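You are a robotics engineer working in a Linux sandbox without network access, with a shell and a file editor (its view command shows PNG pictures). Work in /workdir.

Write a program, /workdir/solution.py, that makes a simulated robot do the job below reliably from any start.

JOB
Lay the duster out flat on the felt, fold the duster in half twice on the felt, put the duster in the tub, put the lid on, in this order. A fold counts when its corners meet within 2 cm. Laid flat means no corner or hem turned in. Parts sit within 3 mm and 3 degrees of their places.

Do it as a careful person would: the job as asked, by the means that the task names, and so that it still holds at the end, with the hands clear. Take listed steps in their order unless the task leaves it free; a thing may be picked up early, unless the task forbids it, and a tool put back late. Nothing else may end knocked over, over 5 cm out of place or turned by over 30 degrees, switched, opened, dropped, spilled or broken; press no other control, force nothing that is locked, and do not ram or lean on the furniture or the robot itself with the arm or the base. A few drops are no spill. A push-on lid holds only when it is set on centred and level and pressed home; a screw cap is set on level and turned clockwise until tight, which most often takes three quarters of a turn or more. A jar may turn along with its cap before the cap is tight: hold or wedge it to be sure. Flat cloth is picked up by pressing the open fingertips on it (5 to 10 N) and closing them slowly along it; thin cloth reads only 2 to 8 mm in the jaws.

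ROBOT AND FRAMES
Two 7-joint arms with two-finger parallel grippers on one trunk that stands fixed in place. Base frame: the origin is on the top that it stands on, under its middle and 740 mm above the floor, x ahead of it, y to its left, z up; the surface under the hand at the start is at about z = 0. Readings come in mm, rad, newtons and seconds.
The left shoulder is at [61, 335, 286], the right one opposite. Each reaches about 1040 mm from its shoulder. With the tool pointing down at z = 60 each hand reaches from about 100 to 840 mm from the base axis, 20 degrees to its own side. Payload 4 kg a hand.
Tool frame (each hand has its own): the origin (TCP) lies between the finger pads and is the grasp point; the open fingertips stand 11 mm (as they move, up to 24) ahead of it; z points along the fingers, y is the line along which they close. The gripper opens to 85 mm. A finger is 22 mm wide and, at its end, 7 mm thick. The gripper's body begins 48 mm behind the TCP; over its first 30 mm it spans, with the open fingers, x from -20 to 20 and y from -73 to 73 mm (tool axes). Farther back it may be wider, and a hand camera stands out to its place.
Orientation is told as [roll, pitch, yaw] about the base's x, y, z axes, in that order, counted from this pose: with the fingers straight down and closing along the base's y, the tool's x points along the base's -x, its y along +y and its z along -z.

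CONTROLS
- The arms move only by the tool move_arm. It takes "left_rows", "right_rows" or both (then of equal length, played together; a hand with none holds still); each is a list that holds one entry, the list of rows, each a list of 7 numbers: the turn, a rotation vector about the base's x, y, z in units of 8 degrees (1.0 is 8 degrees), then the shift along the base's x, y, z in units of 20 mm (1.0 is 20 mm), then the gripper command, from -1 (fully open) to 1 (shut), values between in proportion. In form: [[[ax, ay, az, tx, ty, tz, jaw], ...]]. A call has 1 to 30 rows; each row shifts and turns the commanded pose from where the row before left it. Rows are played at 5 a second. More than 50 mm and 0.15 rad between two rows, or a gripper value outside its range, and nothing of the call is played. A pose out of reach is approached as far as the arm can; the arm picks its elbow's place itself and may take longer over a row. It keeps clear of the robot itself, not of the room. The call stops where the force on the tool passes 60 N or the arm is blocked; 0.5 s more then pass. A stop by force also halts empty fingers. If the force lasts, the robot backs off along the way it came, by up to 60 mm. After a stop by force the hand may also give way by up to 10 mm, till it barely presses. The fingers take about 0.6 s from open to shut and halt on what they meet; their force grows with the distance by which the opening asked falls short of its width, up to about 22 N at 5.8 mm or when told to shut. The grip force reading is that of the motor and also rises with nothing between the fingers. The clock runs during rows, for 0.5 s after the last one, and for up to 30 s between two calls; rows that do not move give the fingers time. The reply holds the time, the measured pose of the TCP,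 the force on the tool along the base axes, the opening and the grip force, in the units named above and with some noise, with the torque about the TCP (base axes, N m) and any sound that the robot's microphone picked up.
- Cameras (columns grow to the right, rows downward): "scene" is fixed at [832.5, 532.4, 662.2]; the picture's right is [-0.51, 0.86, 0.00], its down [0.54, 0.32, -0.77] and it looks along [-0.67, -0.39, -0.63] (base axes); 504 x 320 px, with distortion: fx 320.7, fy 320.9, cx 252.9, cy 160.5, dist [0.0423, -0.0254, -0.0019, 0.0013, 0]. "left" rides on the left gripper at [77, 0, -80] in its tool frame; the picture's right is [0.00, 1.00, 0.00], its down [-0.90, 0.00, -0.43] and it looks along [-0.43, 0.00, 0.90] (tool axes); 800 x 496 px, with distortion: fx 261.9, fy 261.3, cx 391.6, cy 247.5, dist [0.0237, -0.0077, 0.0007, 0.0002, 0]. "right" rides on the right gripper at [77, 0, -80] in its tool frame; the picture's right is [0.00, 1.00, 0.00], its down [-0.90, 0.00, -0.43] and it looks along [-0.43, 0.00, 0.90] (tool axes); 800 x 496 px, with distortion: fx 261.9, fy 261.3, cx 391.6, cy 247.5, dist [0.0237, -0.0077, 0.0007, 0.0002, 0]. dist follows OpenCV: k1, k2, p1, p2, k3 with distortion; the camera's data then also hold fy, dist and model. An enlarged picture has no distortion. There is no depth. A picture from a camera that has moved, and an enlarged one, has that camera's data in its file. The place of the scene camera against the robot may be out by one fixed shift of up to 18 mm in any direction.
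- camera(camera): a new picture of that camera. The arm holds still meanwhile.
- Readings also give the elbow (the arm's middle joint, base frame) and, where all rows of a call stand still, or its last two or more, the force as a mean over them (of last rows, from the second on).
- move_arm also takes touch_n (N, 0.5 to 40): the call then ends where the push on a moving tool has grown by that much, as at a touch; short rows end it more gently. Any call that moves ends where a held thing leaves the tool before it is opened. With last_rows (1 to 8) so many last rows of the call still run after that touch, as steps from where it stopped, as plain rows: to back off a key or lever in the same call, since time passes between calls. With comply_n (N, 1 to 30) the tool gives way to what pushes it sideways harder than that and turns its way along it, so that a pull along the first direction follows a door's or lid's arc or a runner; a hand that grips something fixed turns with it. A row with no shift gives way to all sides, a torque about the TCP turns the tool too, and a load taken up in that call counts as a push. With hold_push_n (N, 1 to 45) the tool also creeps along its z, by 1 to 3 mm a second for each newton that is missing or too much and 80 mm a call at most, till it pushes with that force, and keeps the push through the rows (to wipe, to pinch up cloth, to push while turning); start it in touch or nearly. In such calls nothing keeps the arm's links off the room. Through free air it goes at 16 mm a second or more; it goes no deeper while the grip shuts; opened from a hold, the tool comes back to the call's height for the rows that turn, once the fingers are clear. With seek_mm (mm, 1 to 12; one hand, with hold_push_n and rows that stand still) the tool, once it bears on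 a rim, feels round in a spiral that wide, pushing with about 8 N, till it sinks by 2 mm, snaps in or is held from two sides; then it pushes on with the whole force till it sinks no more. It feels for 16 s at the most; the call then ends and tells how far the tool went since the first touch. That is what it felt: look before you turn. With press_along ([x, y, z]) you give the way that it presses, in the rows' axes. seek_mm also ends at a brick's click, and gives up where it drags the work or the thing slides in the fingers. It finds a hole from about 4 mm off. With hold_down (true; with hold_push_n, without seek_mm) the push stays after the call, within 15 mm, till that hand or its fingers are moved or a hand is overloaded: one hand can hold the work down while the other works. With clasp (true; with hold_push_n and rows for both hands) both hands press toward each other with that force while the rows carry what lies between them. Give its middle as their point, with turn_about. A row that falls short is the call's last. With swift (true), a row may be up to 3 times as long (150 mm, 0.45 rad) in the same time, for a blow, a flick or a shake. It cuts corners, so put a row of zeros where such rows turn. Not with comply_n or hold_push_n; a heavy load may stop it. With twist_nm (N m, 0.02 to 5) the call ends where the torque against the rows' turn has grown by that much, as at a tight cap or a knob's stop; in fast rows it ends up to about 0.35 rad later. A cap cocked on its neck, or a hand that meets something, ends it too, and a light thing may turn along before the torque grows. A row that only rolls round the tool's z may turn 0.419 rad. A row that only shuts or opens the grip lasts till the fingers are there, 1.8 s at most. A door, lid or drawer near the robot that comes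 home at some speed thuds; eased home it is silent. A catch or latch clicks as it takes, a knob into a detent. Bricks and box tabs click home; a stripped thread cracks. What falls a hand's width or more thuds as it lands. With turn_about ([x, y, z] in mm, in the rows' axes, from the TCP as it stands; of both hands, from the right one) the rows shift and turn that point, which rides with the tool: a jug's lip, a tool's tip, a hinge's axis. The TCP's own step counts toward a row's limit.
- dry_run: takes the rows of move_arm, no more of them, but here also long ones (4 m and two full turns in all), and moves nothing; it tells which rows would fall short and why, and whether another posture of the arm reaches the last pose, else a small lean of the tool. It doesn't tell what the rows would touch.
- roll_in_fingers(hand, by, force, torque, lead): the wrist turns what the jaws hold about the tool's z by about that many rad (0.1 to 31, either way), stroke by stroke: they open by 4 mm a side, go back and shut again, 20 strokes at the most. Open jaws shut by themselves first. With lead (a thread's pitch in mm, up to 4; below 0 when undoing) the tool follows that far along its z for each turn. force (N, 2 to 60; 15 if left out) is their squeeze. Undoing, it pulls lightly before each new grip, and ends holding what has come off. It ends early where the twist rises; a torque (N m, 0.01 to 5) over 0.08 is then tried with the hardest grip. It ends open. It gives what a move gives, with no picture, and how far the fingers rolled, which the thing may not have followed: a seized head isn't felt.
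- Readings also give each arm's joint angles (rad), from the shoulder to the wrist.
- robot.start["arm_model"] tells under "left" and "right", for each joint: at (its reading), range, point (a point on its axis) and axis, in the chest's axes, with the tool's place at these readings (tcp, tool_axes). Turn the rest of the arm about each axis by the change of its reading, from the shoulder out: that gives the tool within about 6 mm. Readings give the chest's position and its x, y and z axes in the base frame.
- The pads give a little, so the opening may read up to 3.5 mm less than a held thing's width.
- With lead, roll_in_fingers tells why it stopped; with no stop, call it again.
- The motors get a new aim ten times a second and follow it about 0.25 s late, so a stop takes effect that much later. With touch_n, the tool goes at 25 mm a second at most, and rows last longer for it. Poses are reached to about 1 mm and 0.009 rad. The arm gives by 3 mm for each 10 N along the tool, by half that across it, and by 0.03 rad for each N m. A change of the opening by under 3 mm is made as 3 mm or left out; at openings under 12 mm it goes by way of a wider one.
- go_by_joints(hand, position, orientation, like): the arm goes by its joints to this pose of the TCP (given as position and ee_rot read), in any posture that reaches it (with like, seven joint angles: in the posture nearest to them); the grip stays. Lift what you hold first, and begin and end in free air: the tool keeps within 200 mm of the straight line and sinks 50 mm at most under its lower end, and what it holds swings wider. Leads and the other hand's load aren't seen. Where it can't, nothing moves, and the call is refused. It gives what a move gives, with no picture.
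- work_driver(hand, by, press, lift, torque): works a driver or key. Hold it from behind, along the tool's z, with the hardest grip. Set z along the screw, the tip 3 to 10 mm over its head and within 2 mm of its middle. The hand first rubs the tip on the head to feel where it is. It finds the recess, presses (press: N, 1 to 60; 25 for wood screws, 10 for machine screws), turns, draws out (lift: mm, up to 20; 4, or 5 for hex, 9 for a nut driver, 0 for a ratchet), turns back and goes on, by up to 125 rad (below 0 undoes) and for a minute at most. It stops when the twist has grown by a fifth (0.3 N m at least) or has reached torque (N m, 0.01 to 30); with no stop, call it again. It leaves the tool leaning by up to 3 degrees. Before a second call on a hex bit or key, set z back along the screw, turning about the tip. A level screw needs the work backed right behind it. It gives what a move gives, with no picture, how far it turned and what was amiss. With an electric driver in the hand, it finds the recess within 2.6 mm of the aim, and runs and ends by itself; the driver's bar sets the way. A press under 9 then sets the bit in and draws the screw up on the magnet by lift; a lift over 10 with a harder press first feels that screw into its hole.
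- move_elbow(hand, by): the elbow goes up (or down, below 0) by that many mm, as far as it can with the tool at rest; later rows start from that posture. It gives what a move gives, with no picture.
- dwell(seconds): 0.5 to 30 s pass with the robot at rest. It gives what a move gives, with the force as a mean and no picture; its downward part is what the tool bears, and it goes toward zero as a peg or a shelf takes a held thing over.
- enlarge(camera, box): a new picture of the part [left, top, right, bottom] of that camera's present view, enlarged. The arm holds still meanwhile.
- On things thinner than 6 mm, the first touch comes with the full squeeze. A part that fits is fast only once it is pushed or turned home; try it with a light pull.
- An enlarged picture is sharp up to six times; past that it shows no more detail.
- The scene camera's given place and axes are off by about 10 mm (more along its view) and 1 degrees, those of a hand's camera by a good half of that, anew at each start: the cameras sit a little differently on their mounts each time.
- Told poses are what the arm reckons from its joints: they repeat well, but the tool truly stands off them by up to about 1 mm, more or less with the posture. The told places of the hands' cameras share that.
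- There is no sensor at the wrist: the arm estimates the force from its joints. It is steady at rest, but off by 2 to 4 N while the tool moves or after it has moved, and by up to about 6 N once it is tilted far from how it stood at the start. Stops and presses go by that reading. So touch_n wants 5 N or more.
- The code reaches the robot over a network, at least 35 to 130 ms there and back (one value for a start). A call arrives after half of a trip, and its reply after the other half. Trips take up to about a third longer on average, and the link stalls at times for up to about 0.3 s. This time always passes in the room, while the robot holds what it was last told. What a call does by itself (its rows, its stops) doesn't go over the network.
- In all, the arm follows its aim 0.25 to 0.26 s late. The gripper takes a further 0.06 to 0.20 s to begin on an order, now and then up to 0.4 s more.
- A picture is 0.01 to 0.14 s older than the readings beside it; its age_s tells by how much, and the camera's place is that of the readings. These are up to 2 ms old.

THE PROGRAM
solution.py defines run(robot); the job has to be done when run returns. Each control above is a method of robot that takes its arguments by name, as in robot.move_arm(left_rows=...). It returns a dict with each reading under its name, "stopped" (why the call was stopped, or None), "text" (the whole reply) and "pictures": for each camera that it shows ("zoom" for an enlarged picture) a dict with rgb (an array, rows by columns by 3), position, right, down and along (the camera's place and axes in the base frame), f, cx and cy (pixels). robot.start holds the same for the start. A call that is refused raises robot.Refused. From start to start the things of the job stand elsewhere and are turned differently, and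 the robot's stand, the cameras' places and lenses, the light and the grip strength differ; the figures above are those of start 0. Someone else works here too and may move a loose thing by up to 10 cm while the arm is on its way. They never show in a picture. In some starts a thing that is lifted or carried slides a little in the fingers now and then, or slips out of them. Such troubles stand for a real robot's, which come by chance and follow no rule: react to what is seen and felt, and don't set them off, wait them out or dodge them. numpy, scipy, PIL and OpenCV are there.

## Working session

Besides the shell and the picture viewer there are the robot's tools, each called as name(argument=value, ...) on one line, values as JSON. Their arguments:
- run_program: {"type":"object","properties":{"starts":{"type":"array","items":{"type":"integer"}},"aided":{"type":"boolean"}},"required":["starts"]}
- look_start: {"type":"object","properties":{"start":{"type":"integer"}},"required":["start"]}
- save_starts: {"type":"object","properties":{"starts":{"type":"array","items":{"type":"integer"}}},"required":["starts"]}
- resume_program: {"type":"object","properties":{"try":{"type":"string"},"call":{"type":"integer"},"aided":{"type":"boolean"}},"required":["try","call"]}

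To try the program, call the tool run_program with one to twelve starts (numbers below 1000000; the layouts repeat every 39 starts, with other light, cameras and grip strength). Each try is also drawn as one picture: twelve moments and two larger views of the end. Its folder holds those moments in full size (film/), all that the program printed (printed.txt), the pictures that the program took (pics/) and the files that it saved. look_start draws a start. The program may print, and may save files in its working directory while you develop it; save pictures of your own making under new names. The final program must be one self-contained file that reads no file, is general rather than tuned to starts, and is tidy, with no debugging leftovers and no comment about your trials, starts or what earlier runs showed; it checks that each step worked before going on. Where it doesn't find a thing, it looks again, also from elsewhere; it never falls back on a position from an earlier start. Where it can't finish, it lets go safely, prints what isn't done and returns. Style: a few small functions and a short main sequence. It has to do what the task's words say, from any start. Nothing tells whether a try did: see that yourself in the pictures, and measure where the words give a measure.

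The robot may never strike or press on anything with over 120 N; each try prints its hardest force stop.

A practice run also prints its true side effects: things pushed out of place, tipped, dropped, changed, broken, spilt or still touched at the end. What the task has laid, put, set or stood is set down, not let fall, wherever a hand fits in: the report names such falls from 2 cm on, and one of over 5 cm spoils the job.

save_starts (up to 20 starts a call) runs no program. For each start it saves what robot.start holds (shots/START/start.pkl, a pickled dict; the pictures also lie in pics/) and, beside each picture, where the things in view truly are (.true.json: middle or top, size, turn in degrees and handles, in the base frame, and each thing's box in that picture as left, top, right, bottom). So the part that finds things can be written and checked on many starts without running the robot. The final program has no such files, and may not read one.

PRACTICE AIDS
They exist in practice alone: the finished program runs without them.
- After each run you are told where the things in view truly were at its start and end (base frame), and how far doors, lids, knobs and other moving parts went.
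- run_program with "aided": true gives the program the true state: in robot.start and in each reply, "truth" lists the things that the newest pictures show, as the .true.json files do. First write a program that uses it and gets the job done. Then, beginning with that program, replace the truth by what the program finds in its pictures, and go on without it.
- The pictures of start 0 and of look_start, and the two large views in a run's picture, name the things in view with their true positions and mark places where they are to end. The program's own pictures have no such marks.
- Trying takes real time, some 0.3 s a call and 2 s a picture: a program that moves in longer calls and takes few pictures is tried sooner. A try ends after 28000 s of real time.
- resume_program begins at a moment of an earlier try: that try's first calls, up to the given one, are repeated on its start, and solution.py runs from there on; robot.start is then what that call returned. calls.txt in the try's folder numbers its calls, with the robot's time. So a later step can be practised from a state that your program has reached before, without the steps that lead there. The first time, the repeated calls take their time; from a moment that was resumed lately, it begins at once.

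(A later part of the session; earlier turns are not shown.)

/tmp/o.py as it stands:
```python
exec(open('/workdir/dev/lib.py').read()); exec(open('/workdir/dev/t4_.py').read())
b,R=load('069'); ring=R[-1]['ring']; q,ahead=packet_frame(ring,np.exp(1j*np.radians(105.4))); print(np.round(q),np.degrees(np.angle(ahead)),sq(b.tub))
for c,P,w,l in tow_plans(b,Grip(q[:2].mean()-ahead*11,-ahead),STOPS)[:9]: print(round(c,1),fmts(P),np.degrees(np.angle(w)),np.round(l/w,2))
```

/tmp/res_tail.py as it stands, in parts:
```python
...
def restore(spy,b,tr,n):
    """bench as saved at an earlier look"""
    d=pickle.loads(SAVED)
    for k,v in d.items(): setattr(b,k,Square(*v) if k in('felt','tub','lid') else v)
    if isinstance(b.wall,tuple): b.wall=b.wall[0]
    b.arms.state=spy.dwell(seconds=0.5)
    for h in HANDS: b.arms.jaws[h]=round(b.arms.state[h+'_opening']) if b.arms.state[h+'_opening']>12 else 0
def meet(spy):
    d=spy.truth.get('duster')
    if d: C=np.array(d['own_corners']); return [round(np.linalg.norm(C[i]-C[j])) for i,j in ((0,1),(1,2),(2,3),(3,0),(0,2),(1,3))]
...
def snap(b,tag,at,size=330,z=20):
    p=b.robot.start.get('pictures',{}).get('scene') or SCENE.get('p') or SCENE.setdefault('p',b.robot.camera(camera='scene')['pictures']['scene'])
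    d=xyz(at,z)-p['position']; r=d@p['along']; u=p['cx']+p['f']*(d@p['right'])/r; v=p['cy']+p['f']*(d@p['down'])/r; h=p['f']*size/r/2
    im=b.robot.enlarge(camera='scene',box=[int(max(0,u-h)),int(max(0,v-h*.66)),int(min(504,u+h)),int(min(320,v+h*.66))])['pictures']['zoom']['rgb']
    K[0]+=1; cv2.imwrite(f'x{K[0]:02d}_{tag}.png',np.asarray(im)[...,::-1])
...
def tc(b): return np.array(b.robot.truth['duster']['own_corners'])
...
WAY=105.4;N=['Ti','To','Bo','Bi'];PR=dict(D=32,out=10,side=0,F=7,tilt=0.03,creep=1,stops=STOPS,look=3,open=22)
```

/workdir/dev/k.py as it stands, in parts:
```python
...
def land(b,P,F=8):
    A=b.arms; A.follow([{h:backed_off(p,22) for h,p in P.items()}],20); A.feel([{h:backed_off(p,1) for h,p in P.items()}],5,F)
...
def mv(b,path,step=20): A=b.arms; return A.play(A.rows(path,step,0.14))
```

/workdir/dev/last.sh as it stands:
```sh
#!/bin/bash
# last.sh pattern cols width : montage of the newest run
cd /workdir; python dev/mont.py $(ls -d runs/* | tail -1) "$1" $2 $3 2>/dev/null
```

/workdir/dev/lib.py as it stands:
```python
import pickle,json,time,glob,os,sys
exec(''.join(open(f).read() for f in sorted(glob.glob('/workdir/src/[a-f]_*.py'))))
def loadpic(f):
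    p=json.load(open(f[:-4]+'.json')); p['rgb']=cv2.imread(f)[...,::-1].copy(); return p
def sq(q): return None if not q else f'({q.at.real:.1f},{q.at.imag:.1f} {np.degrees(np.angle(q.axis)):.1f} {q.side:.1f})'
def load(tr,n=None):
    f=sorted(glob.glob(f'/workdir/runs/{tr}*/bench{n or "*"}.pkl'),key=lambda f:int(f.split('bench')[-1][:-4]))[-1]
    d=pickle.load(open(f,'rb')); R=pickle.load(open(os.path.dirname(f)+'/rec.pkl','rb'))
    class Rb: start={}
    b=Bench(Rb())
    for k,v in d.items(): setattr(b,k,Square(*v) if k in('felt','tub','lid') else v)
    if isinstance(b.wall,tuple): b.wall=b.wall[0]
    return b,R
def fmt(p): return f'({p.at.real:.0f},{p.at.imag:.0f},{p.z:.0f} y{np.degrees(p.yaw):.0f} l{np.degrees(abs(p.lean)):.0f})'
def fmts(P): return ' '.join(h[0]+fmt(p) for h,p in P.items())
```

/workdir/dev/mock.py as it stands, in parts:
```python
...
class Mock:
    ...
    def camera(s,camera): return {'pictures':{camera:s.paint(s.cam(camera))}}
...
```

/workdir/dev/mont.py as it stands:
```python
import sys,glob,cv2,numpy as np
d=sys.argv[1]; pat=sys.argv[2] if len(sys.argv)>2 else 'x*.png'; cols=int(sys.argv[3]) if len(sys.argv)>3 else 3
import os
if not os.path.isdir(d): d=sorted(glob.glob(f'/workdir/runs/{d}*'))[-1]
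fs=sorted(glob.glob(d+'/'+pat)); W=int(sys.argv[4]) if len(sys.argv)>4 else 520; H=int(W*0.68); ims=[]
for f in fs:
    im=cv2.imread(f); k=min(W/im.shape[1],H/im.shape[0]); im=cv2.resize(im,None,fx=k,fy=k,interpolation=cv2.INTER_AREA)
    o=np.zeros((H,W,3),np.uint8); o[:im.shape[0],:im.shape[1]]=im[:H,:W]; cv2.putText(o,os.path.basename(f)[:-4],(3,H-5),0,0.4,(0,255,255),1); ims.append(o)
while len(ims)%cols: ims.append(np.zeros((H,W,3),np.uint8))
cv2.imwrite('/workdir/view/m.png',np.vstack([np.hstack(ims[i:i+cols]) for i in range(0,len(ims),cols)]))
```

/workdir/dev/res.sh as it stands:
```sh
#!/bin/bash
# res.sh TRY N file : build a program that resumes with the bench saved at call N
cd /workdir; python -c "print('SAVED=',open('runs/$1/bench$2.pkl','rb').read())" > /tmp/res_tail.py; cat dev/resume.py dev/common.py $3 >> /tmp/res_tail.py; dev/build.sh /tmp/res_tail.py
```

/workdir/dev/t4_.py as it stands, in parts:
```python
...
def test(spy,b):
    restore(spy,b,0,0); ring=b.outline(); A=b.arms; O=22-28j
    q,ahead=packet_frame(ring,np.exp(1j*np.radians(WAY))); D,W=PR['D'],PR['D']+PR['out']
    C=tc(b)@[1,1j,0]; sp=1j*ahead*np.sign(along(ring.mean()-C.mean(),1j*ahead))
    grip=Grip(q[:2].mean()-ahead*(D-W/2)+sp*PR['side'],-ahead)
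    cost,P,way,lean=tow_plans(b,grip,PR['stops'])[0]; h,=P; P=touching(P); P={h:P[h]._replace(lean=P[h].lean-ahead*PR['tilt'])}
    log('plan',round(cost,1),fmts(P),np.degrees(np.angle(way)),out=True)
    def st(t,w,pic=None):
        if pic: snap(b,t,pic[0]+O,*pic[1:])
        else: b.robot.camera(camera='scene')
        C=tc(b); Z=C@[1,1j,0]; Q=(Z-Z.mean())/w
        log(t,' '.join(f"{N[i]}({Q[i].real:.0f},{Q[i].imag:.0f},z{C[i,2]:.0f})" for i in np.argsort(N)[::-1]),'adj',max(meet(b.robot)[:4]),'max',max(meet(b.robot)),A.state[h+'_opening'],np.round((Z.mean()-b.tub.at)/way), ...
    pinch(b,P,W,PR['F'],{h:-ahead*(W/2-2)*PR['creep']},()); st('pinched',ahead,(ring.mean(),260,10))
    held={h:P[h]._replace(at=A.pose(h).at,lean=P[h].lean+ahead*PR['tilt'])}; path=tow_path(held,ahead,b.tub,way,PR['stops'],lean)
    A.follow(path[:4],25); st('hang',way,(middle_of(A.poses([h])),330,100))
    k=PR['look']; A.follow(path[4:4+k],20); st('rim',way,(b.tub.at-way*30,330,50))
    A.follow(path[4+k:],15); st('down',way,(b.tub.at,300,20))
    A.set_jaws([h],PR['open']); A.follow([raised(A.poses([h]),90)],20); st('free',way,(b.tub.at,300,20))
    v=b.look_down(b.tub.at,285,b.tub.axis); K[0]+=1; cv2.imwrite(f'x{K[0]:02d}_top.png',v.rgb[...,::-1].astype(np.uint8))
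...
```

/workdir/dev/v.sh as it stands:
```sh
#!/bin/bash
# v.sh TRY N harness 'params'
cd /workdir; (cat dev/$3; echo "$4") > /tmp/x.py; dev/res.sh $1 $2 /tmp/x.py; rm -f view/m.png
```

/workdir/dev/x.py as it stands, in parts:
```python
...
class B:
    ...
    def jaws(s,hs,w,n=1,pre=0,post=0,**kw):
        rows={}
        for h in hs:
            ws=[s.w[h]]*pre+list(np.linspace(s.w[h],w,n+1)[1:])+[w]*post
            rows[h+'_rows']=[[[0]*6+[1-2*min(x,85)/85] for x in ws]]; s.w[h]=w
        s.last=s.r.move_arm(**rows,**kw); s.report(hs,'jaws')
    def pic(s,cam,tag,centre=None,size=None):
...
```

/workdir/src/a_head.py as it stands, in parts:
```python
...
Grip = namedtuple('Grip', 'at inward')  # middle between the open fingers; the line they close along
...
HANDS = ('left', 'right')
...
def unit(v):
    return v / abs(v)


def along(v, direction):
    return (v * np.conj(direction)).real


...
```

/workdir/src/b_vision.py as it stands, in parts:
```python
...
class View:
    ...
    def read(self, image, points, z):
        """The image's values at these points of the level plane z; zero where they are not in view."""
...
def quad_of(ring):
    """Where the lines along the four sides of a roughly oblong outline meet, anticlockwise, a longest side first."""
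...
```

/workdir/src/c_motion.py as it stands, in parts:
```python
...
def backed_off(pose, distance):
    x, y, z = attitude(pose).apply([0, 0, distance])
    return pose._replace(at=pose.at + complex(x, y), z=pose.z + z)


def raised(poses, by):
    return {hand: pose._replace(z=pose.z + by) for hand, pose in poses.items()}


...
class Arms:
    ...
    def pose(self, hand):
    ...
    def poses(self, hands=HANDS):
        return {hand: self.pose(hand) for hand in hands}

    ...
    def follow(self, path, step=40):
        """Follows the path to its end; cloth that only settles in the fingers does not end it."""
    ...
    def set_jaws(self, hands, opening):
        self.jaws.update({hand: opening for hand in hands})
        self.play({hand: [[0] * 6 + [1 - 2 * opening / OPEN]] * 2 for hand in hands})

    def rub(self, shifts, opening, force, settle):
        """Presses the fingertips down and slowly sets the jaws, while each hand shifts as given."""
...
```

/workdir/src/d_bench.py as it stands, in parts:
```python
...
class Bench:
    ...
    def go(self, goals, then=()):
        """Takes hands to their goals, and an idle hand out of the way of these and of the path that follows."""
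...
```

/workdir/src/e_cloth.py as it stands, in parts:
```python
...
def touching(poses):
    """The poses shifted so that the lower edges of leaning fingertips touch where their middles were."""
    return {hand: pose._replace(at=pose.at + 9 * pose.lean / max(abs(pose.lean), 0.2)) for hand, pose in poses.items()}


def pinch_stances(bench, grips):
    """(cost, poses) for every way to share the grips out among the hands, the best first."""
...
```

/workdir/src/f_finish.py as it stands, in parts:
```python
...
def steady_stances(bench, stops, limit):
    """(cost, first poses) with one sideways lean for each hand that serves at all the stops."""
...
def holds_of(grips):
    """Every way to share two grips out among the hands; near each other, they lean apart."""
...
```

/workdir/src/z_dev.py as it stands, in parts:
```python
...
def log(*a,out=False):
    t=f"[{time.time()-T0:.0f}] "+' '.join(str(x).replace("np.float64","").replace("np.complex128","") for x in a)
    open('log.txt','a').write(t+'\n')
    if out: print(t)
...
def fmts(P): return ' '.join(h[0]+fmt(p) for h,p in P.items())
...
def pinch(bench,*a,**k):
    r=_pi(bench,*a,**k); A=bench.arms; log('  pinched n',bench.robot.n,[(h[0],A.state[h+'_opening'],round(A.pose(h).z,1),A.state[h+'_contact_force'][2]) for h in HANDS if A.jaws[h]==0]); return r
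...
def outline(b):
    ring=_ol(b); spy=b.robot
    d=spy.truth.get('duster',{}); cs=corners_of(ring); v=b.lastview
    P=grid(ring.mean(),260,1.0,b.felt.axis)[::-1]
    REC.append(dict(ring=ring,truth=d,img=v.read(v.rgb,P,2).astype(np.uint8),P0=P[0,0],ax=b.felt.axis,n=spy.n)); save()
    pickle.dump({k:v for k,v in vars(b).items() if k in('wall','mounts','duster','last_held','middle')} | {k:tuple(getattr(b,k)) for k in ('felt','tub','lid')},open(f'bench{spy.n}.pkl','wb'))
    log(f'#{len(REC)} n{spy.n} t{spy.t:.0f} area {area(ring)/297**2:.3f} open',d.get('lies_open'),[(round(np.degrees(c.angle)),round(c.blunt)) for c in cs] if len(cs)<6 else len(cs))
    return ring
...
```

resume_program(try="069_start2", call=195, aided=true)

```text
start 2: the program ran to its end; ended at 429 s after 23 calls; force stops 0; side effects: none; picture: runs/071_start2/film.png
truly, at the start (base frame, mm): duster middle [199.0, 77.0, 17.0], its own corners [[311.0, 62.0, 5.0], [261.0, -10.0, 6.0], [125.0, 131.0, 1.0], [252.0, 153.0, 4.0]], 29% lying open; felt top [474.0, 276.0, 0.0], turned 45.0 degrees; duster tub top [768.0, 477.0, 4.0], turned 46.0 degrees; tub middle [768.0, 477.0, 25.0], turned 46.0 degrees; tub lid middle [545.0, 630.0, 17.0], turned -54.0 degrees
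truly, at the end (base frame, mm): duster middle [771.0, 482.0, 8.0], its own corners [[676.0, 501.0, 5.0], [677.0, 492.0, 7.0], [672.0, 464.0, 6.0], [674.0, 458.0, 7.0]], 27% lying open; felt top [474.0, 276.0, 0.0], turned 45.0 degrees; duster tub top [765.0, 474.0, 4.0], turned 47.0 degrees; tub middle [765.0, 474.0, 25.0], turned 47.0 degrees; tub lid middle [545.0, 630.0, 17.0], turned -54.0 degrees
[281] plan 1.4 l(412,304,0 y-169 l2) 45.83812250158252
[299] pinched To(-1,0,z5) Ti(-0,3,z2) Bo(2,1,z1) Bi(-2,-5,z1) adj 8 max 8 8.4 (-503+62j)
[316] hang To(-17,6,z53) Ti(-12,12,z55) Bo(14,-7,z24) Bi(14,-11,z22) adj 48 max 48 3.3 (-148+60j)
[325] rim To(10,7,z54) Ti(16,12,z49) Bo(-12,-8,z34) Bi(-14,-11,z35) adj 41 max 41 3.3 (-105+77j)
[333] down To(11,6,z7) Ti(17,15,z5) Bo(-12,-8,z6) Bi(-15,-13,z7) adj 43 max 43 3.3 (-63+67j)
[340] free To(11,8,z7) Ti(17,15,z5) Bo(-12,-8,z6) Bi(-15,-14,z7) adj 43 max 43 22.4 (-63+67j)
[344] end t 429.2 calls 23 [(0.25)]
```

```bash
cd /workdir; dev/last.sh 'x*.png' 3 420
```

```text
(no output)
```

View /workdir/view/m.png

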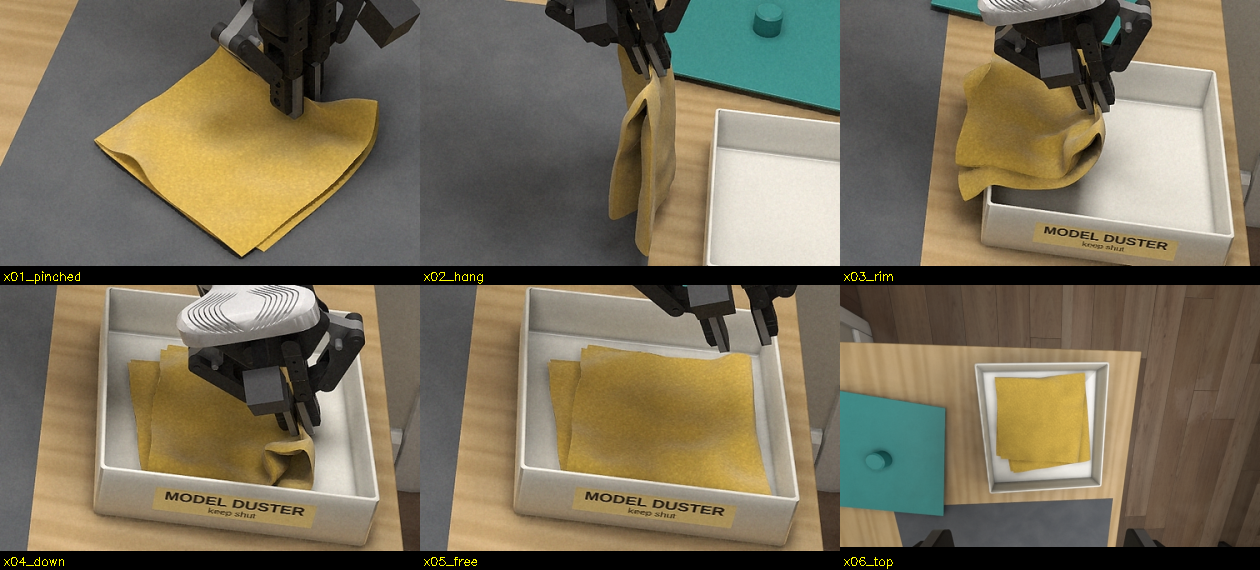

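```bash
cd /workdir; python - <<'EOF'
s=open('dev/t4_.py').read()
s=s.replace("np.round((Z.mean()-b.tub.at)/way),out=True)","np.round((Z.mean()-b.tub.at)/way),b.robot.truth.get('tub',{}).get('centre'),out=True)")
s+="STOPS2=((-140,155),(-125,125),(-70,100),(-25,72),(5,52),(20,30),(22,16))\n"
open('dev/t4_.py','w').write(s)
EOF
sed -i 's/np.radians(105.4)/np.radians(float(sys.argv[1]))/; s/-ahead\*11/-ahead*20/; s/STOPS)/STOPS2)/; s/\[:9\]/[:3]/' /tmp/o.py; python /tmp/o.py -75;  python /tmp/o.py 195; cat dev/k.py dev/t4_.py > dev/x4.py; dev/v.sh 069_start2 31 x4.py "WAY=-75;N=['Ti','To','Bo','Bi'];PR=dict(D=50,out=10,side=-12,F=10,tilt=0.03,creep=1,stops=STOPS2,look=3,open=30)"
```

```text
[364.+158.j 516.+181.j 481.+329.j 337.+301.j] -81.50313133260981 (767.0,477.1 45.8 189.7)
1.9 l(437,190,0 y-172 l0) -44.16187749841749 (0.2+0j)
1.9 l(437,190,0 y-172 l0) -44.16187749841749 (0.4+0j)
2.1 l(437,190,0 y-172 l0) -44.16187749841749 (0.6+0j)
[337.+301.j 364.+158.j 516.+181.j 481.+329.j] -168.91774810555262 (767.0,477.1 45.8 189.7)
2.4 l(370,234,0 y-79 l0) 45.83812250158252 (0.2+0j)
2.4 l(370,234,0 y-79 l0) 45.83812250158252 (0.4+0j)
2.6 l(370,234,0 y-259 l0) -44.16187749841749 (0.2+0j)
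```

resume_program(try="069_start2", call=195, aided=true)

```text
start 2: the program ran to its end; ended at 430 s after 23 calls; force stops 0; side effects: none; picture: runs/072_start2/film.png
truly, at the start (base frame, mm): duster middle [199.0, 77.0, 17.0], its own corners [[311.0, 62.0, 5.0], [261.0, -10.0, 6.0], [125.0, 131.0, 1.0], [252.0, 153.0, 4.0]], 29% lying open; felt top [474.0, 276.0, 0.0], turned 45.0 degrees; duster tub top [768.0, 477.0, 4.0], turned 46.0 degrees; tub middle [768.0, 477.0, 25.0], turned 46.0 degrees; tub lid middle [545.0, 630.0, 17.0], turned -54.0 degrees
truly, at the end (base frame, mm): duster middle [697.0, 475.0, 24.0], its own corners [[765.0, 397.0, 5.0], [771.0, 395.0, 6.0], [566.0, 530.0, 1.0], [575.0, 504.0, 1.0]], 27% lying open; felt top [474.0, 276.0, 0.0], turned 45.0 degrees; duster tub top [768.0, 477.0, 4.0], turned 46.0 degrees; tub middle [768.0, 477.0, 25.0], turned 46.0 degrees; tub lid middle [545.0, 630.0, 17.0], turned -54.0 degrees
[4] plan 1.9 l(426,188,0 y-172 l2) -44.16187749841749
[21] pinched To(0,-2,z21) Ti(-4,-4,z19) Bo(6,-3,z4) Bi(-2,9,z6) adj 18 max 18 6.4 (-68-486j) [768.0, 477.0, 25.0]
[33] hang To(16,62,z174) Ti(14,59,z169) Bo(-40,-58,z6) Bi(10,-64,z1) adj 214 max 214 5.3 (-134-113j) [768.0, 477.0, 25.0]
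[41] rim To(80,55,z93) Ti(78,52,z88) Bo(-95,-48,z4) Bi(-63,-58,z1) adj 222 max 222 5.3 (-84-109j) [768.0, 477.0, 25.0]
[47] down To(110,32,z37) Ti(107,27,z32) Bo(-120,-25,z1) Bi(-97,-35,z1) adj 239 max 239 5.3 (-59-80j) [768.0, 477.0, 25.0]
[52] free To(116,27,z6) Ti(110,24,z5) Bo(-125,-19,z1) Bi(-101,-32,z1) adj 246 max 246 30.4 (-56-83j) [768.0, 477.0, 25.0]
[56] end t 429.9 calls 23 [(0.25)]
```

```bash
cd /workdir; dev/last.sh 'x*.png' 3 420
```

```text
(no output)
```

View /workdir/view/m.png

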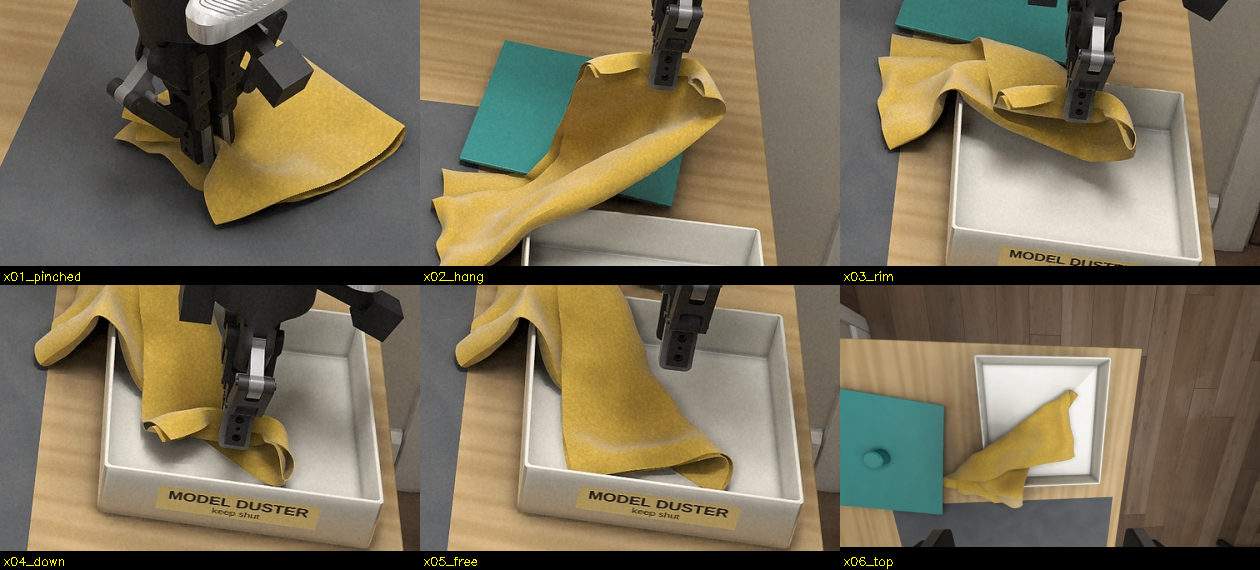

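```bash
cd /workdir; cat > dev/t5_.py <<'EOF'
def packet_frame(ring,way):
    q=quad_of(ring); k=np.argmax(along((q+np.roll(q,-1))/2-q.mean(),way)); q=np.roll(q,-k)
    return q,-1j*unit(q[1]-q[0])
def test(spy,b):
    restore(spy,b,0,0); ring=b.outline(); A=b.arms; O=22-28j
    q,ahead=packet_frame(ring,np.exp(1j*np.radians(WAY))); c=ring.mean()
    C=tc(b)@[1,1j,0]; sp=1j*ahead*np.sign(along(c-C.mean(),1j*ahead)); edge=q[:2].mean()+sp*PR['side']
    def st(t,pic=None):
        if pic: snap(b,t,pic[0]+O,*pic[1:])
        else: b.robot.camera(camera='scene')
        C=tc(b); Z=C@[1,1j,0]; Q=(Z-Z.mean())/ahead
        log(t,' '.join(f"{N[i]}({Q[i].real:.0f},{Q[i].imag:.0f},z{C[i,2]:.0f})" for i in np.argsort(N)[::-1]),'adj',max(meet(b.robot)[:4]),'max',max(meet(b.robot)),[A.state[h+'_opening'] for h in HANDS],np.round((Z.mean()-c)/ahead),out=True)
    if PR['two']:
        grips=[Grip(edge-ahead*PR['ins'],1j*ahead),Grip(edge-ahead*PR['two'],1j*ahead)]
        cost,P=min([steady_stances(b,[held],99) for held in holds_of(grips) if list(held)[1]=='left'],key=cost_of); a,h=P; P=touching(P)
        log(round(cost,1),fmts(P),out=True)
        A.jaws.update({a:PR['w'],h:PR['wh']}); b.go({k:backed_off(p,70) for k,p in P.items()}); A.follow([{h:backed_off(P[h],PR['hover'])}],20)
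        land(b,{a:P[a]}); A.rub({a:0},0,PR['F'],6); P[a]=P[a]._replace(at=A.pose(a).at); st('pinched')
        mv(b,[{a:P[a]._replace(z=PR['up'])}],15); st('up',(c,260,20))
        A.jaws[h]=0; mv(b,[{a:P[a]._replace(z=PR['up']+1)},{a:P[a]._replace(z=PR['up'])}]*2,15); st('shut',(c,260,20))
        A.jaws[a]=30; mv(b,[{a:P[a]._replace(z=PR['up']+1)},{a:P[a]._replace(z=PR['up'])}]*2+[{a:backed_off(P[a],130)._replace(at=P[a].at+ahead*90)}],20); p=P[h]
    else:
        cost,P=[e for e in pinch_stances(b,[Grip(edge-ahead*PR['ins'],1j*ahead)]) if 'left' in e[1]][0]; h,=P
        pinch(b,P,PR['w'],PR['F'],{h:0},()); st('pinched',(c,260,10)); p=P[h]._replace(at=A.pose(h).at)
        mv(b,[{h:p._replace(z=60)}],15); st('z60',(c,260,30))
    mv(b,[{h:p._replace(z=140)}],15); st('z140',(c,300,90))
    if PR['two']: mv(b,[{h:p._replace(z=45)}],12); st('z45',(c,260,20)); mv(b,[{h:p._replace(z=12)}],12)
    else:
        mv(b,[{h:p._replace(z=z,at=p.at+ahead*s) for _ in (0,)} for s,z in ((-40,130),(0,70))],15); st('z70',(c,260,30)); mv(b,[{h:p._replace(z=12,at=p.at+ahead*20)}],12)
    st('down',(c,260,10)); A.set_jaws([h],50); A.follow([raised(A.poses([h]),90)],20); st('free',(c,260,10))
EOF
cat dev/k.py dev/t5_.py > dev/x5.py; dev/v.sh 069_start2 31 x5.py "WAY=105;N=['Ti','To','Bo','Bi'];PR=dict(two=0,ins=12,side=0,F=8,w=50)"
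```

```text
(no output)
```

resume_program(try="069_start2", call=195, aided=true)

```text
start 2: the program ran to its end; ended at 432 s after 22 calls; force stops 0; side effects: none; picture: runs/073_start2/film.png
truly, at the start (base frame, mm): duster middle [199.0, 77.0, 17.0], its own corners [[311.0, 62.0, 5.0], [261.0, -10.0, 6.0], [125.0, 131.0, 1.0], [252.0, 153.0, 4.0]], 29% lying open; felt top [474.0, 276.0, 0.0], turned 45.0 degrees; duster tub top [768.0, 477.0, 4.0], turned 46.0 degrees; tub middle [768.0, 477.0, 25.0], turned 46.0 degrees; tub lid middle [545.0, 630.0, 17.0], turned -54.0 degrees
truly, at the end (base frame, mm): duster middle [416.0, 280.0, 13.0], its own corners [[345.0, 256.0, 1.0], [334.0, 227.0, 1.0], [377.0, 212.0, 1.0], [390.0, 202.0, 1.0]], 22% lying open; felt top [474.0, 276.0, 0.0], turned 45.0 degrees; duster tub top [768.0, 477.0, 4.0], turned 46.0 degrees; tub middle [768.0, 477.0, 25.0], turned 46.0 degrees; tub lid middle [545.0, 630.0, 17.0], turned -54.0 degrees
[41] pinched To(3,0,z5) Ti(2,2,z2) Bo(-1,1,z1) Bi(-3,-4,z1) adj 8 max 8 [6.4, 18.0] (-51+72j)
[48] z60 To(8,-5,z4) Ti(8,-3,z3) Bo(-7,7,z1) Bi(-9,2,z2) adj 19 max 19 [2.4, 18.0] (-24+72j)
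[54] z140 To(-1,7,z67) Ti(0,6,z58) Bo(4,-8,z4) Bi(-3,-6,z10) adj 65 max 65 [2.4, 18.0] (28+46j)
[61] z70 To(24,15,z4) Ti(21,-2,z1) Bo(-18,-3,z1) Bi(-27,-10,z1) adj 48 max 56 [2.4, 18.0] (3+54j)
[67] down To(11,25,z1) Ti(34,7,z1) Bo(-16,-11,z1) Bi(-29,-21,z1) adj 69 max 69 [2.9, 18.0] (-4+63j)
[76] free To(8,26,z1) Ti(34,10,z1) Bo(-15,-13,z1) Bi(-27,-24,z1) adj 70 max 70 [49.5, 18.0] (-6+65j)
[76] end t 431.9 calls 22 [(0.25)]
```

```bash
cd /workdir; dev/last.sh 'x*.png' 3 420
```

```text
(no output)
```

View /workdir/view/m.png

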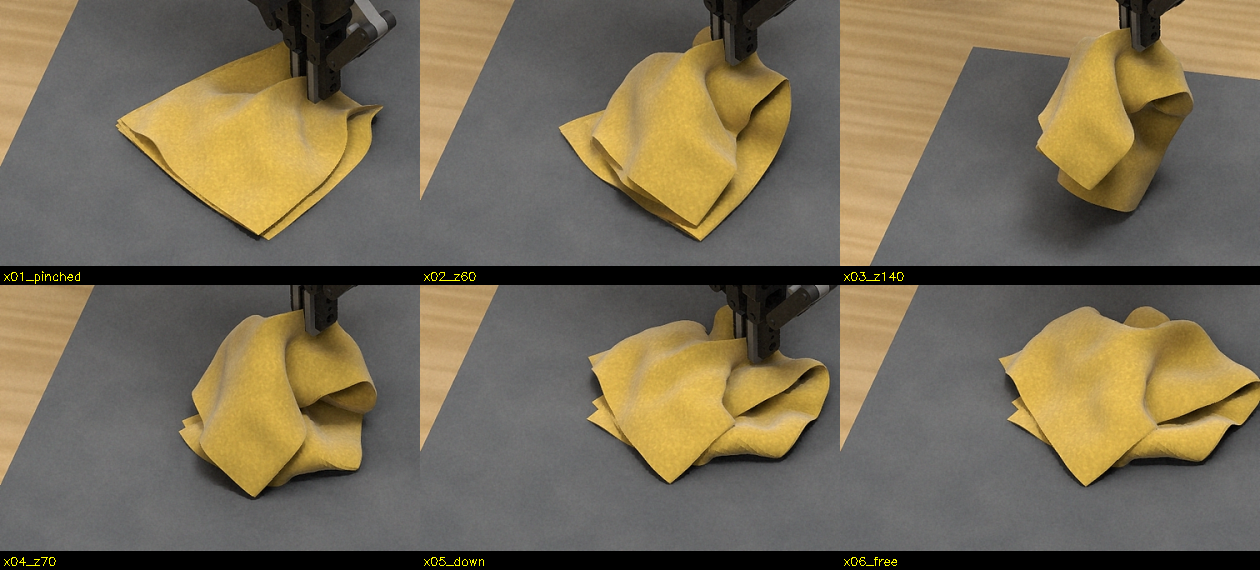

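```bash
cd /workdir; sed -i "s/st('pinched',ahead,(ring.mean(),260,10))/st('pinched',ahead,(ring.mean(),220,10))/" dev/t4_.py; cat dev/k.py dev/t4_.py > dev/x4.py; dev/v.sh 069_start2 31 x4.py "WAY=105;N=['Ti','To','Bo','Bi'];PR=dict(D=52,out=8,side=0,F=10,tilt=0.05,creep=1,stops=STOPS2,look=3,open=30)"
```

```text
(no output)
```

resume_program(try="069_start2", call=195, aided=true)

```text
start 2: the program ran to its end; ended at 430 s after 23 calls; force stops 0; side effects: none; picture: runs/074_start2/film.png
truly, at the start (base frame, mm): duster middle [199.0, 77.0, 17.0], its own corners [[311.0, 62.0, 5.0], [261.0, -10.0, 6.0], [125.0, 131.0, 1.0], [252.0, 153.0, 4.0]], 29% lying open; felt top [474.0, 276.0, 0.0], turned 45.0 degrees; duster tub top [768.0, 477.0, 4.0], turned 46.0 degrees; tub middle [768.0, 477.0, 25.0], turned 46.0 degrees; tub lid middle [545.0, 630.0, 17.0], turned -54.0 degrees
truly, at the end (base frame, mm): duster middle [759.0, 472.0, 8.0], its own corners [[663.0, 475.0, 9.0], [666.0, 466.0, 10.0], [660.0, 473.0, 5.0], [662.0, 473.0, 6.0]], 24% lying open; felt top [474.0, 276.0, 0.0], turned 45.0 degrees; duster tub top [768.0, 477.0, 4.0], turned 46.0 degrees; tub middle [768.0, 477.0, 25.0], turned 46.0 degrees; tub lid middle [545.0, 630.0, 17.0], turned -54.0 degrees
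[4] plan 1.4 l(414,293,0 y-169 l3) 45.83812250158252
[31] pinched To(-1,1,z6) Ti(-0,4,z3) Bo(3,-0,z1) Bi(-2,-4,z1) adj 8 max 8 7.3 (-505+61j) [768.0, 477.0, 25.0]
[45] hang To(-7,-4,z47) Ti(-8,3,z48) Bo(8,1,z39) Bi(7,1,z46) adj 18 max 19 4.4 (-150+62j) [768.0, 477.0, 25.0]
[53] rim To(-5,-4,z36) Ti(-1,2,z36) Bo(2,2,z26) Bi(3,-0,z32) adj 13 max 13 4.4 (-111+72j) [768.0, 477.0, 25.0]
[61] down To(-2,-6,z10) Ti(3,2,z9) Bo(-1,3,z5) Bi(0,1,z6) adj 10 max 10 4.4 (-77+71j) [768.0, 477.0, 25.0]
[68] free To(-2,-6,z10) Ti(3,2,z9) Bo(-1,3,z5) Bi(0,1,z6) adj 10 max 10 30.4 (-77+71j) [768.0, 477.0, 25.0]
[71] end t 429.7 calls 23 [(0.25)]
```

```bash
cd /workdir; dev/last.sh 'x*.png' 3 420
```

```text
(no output)
```

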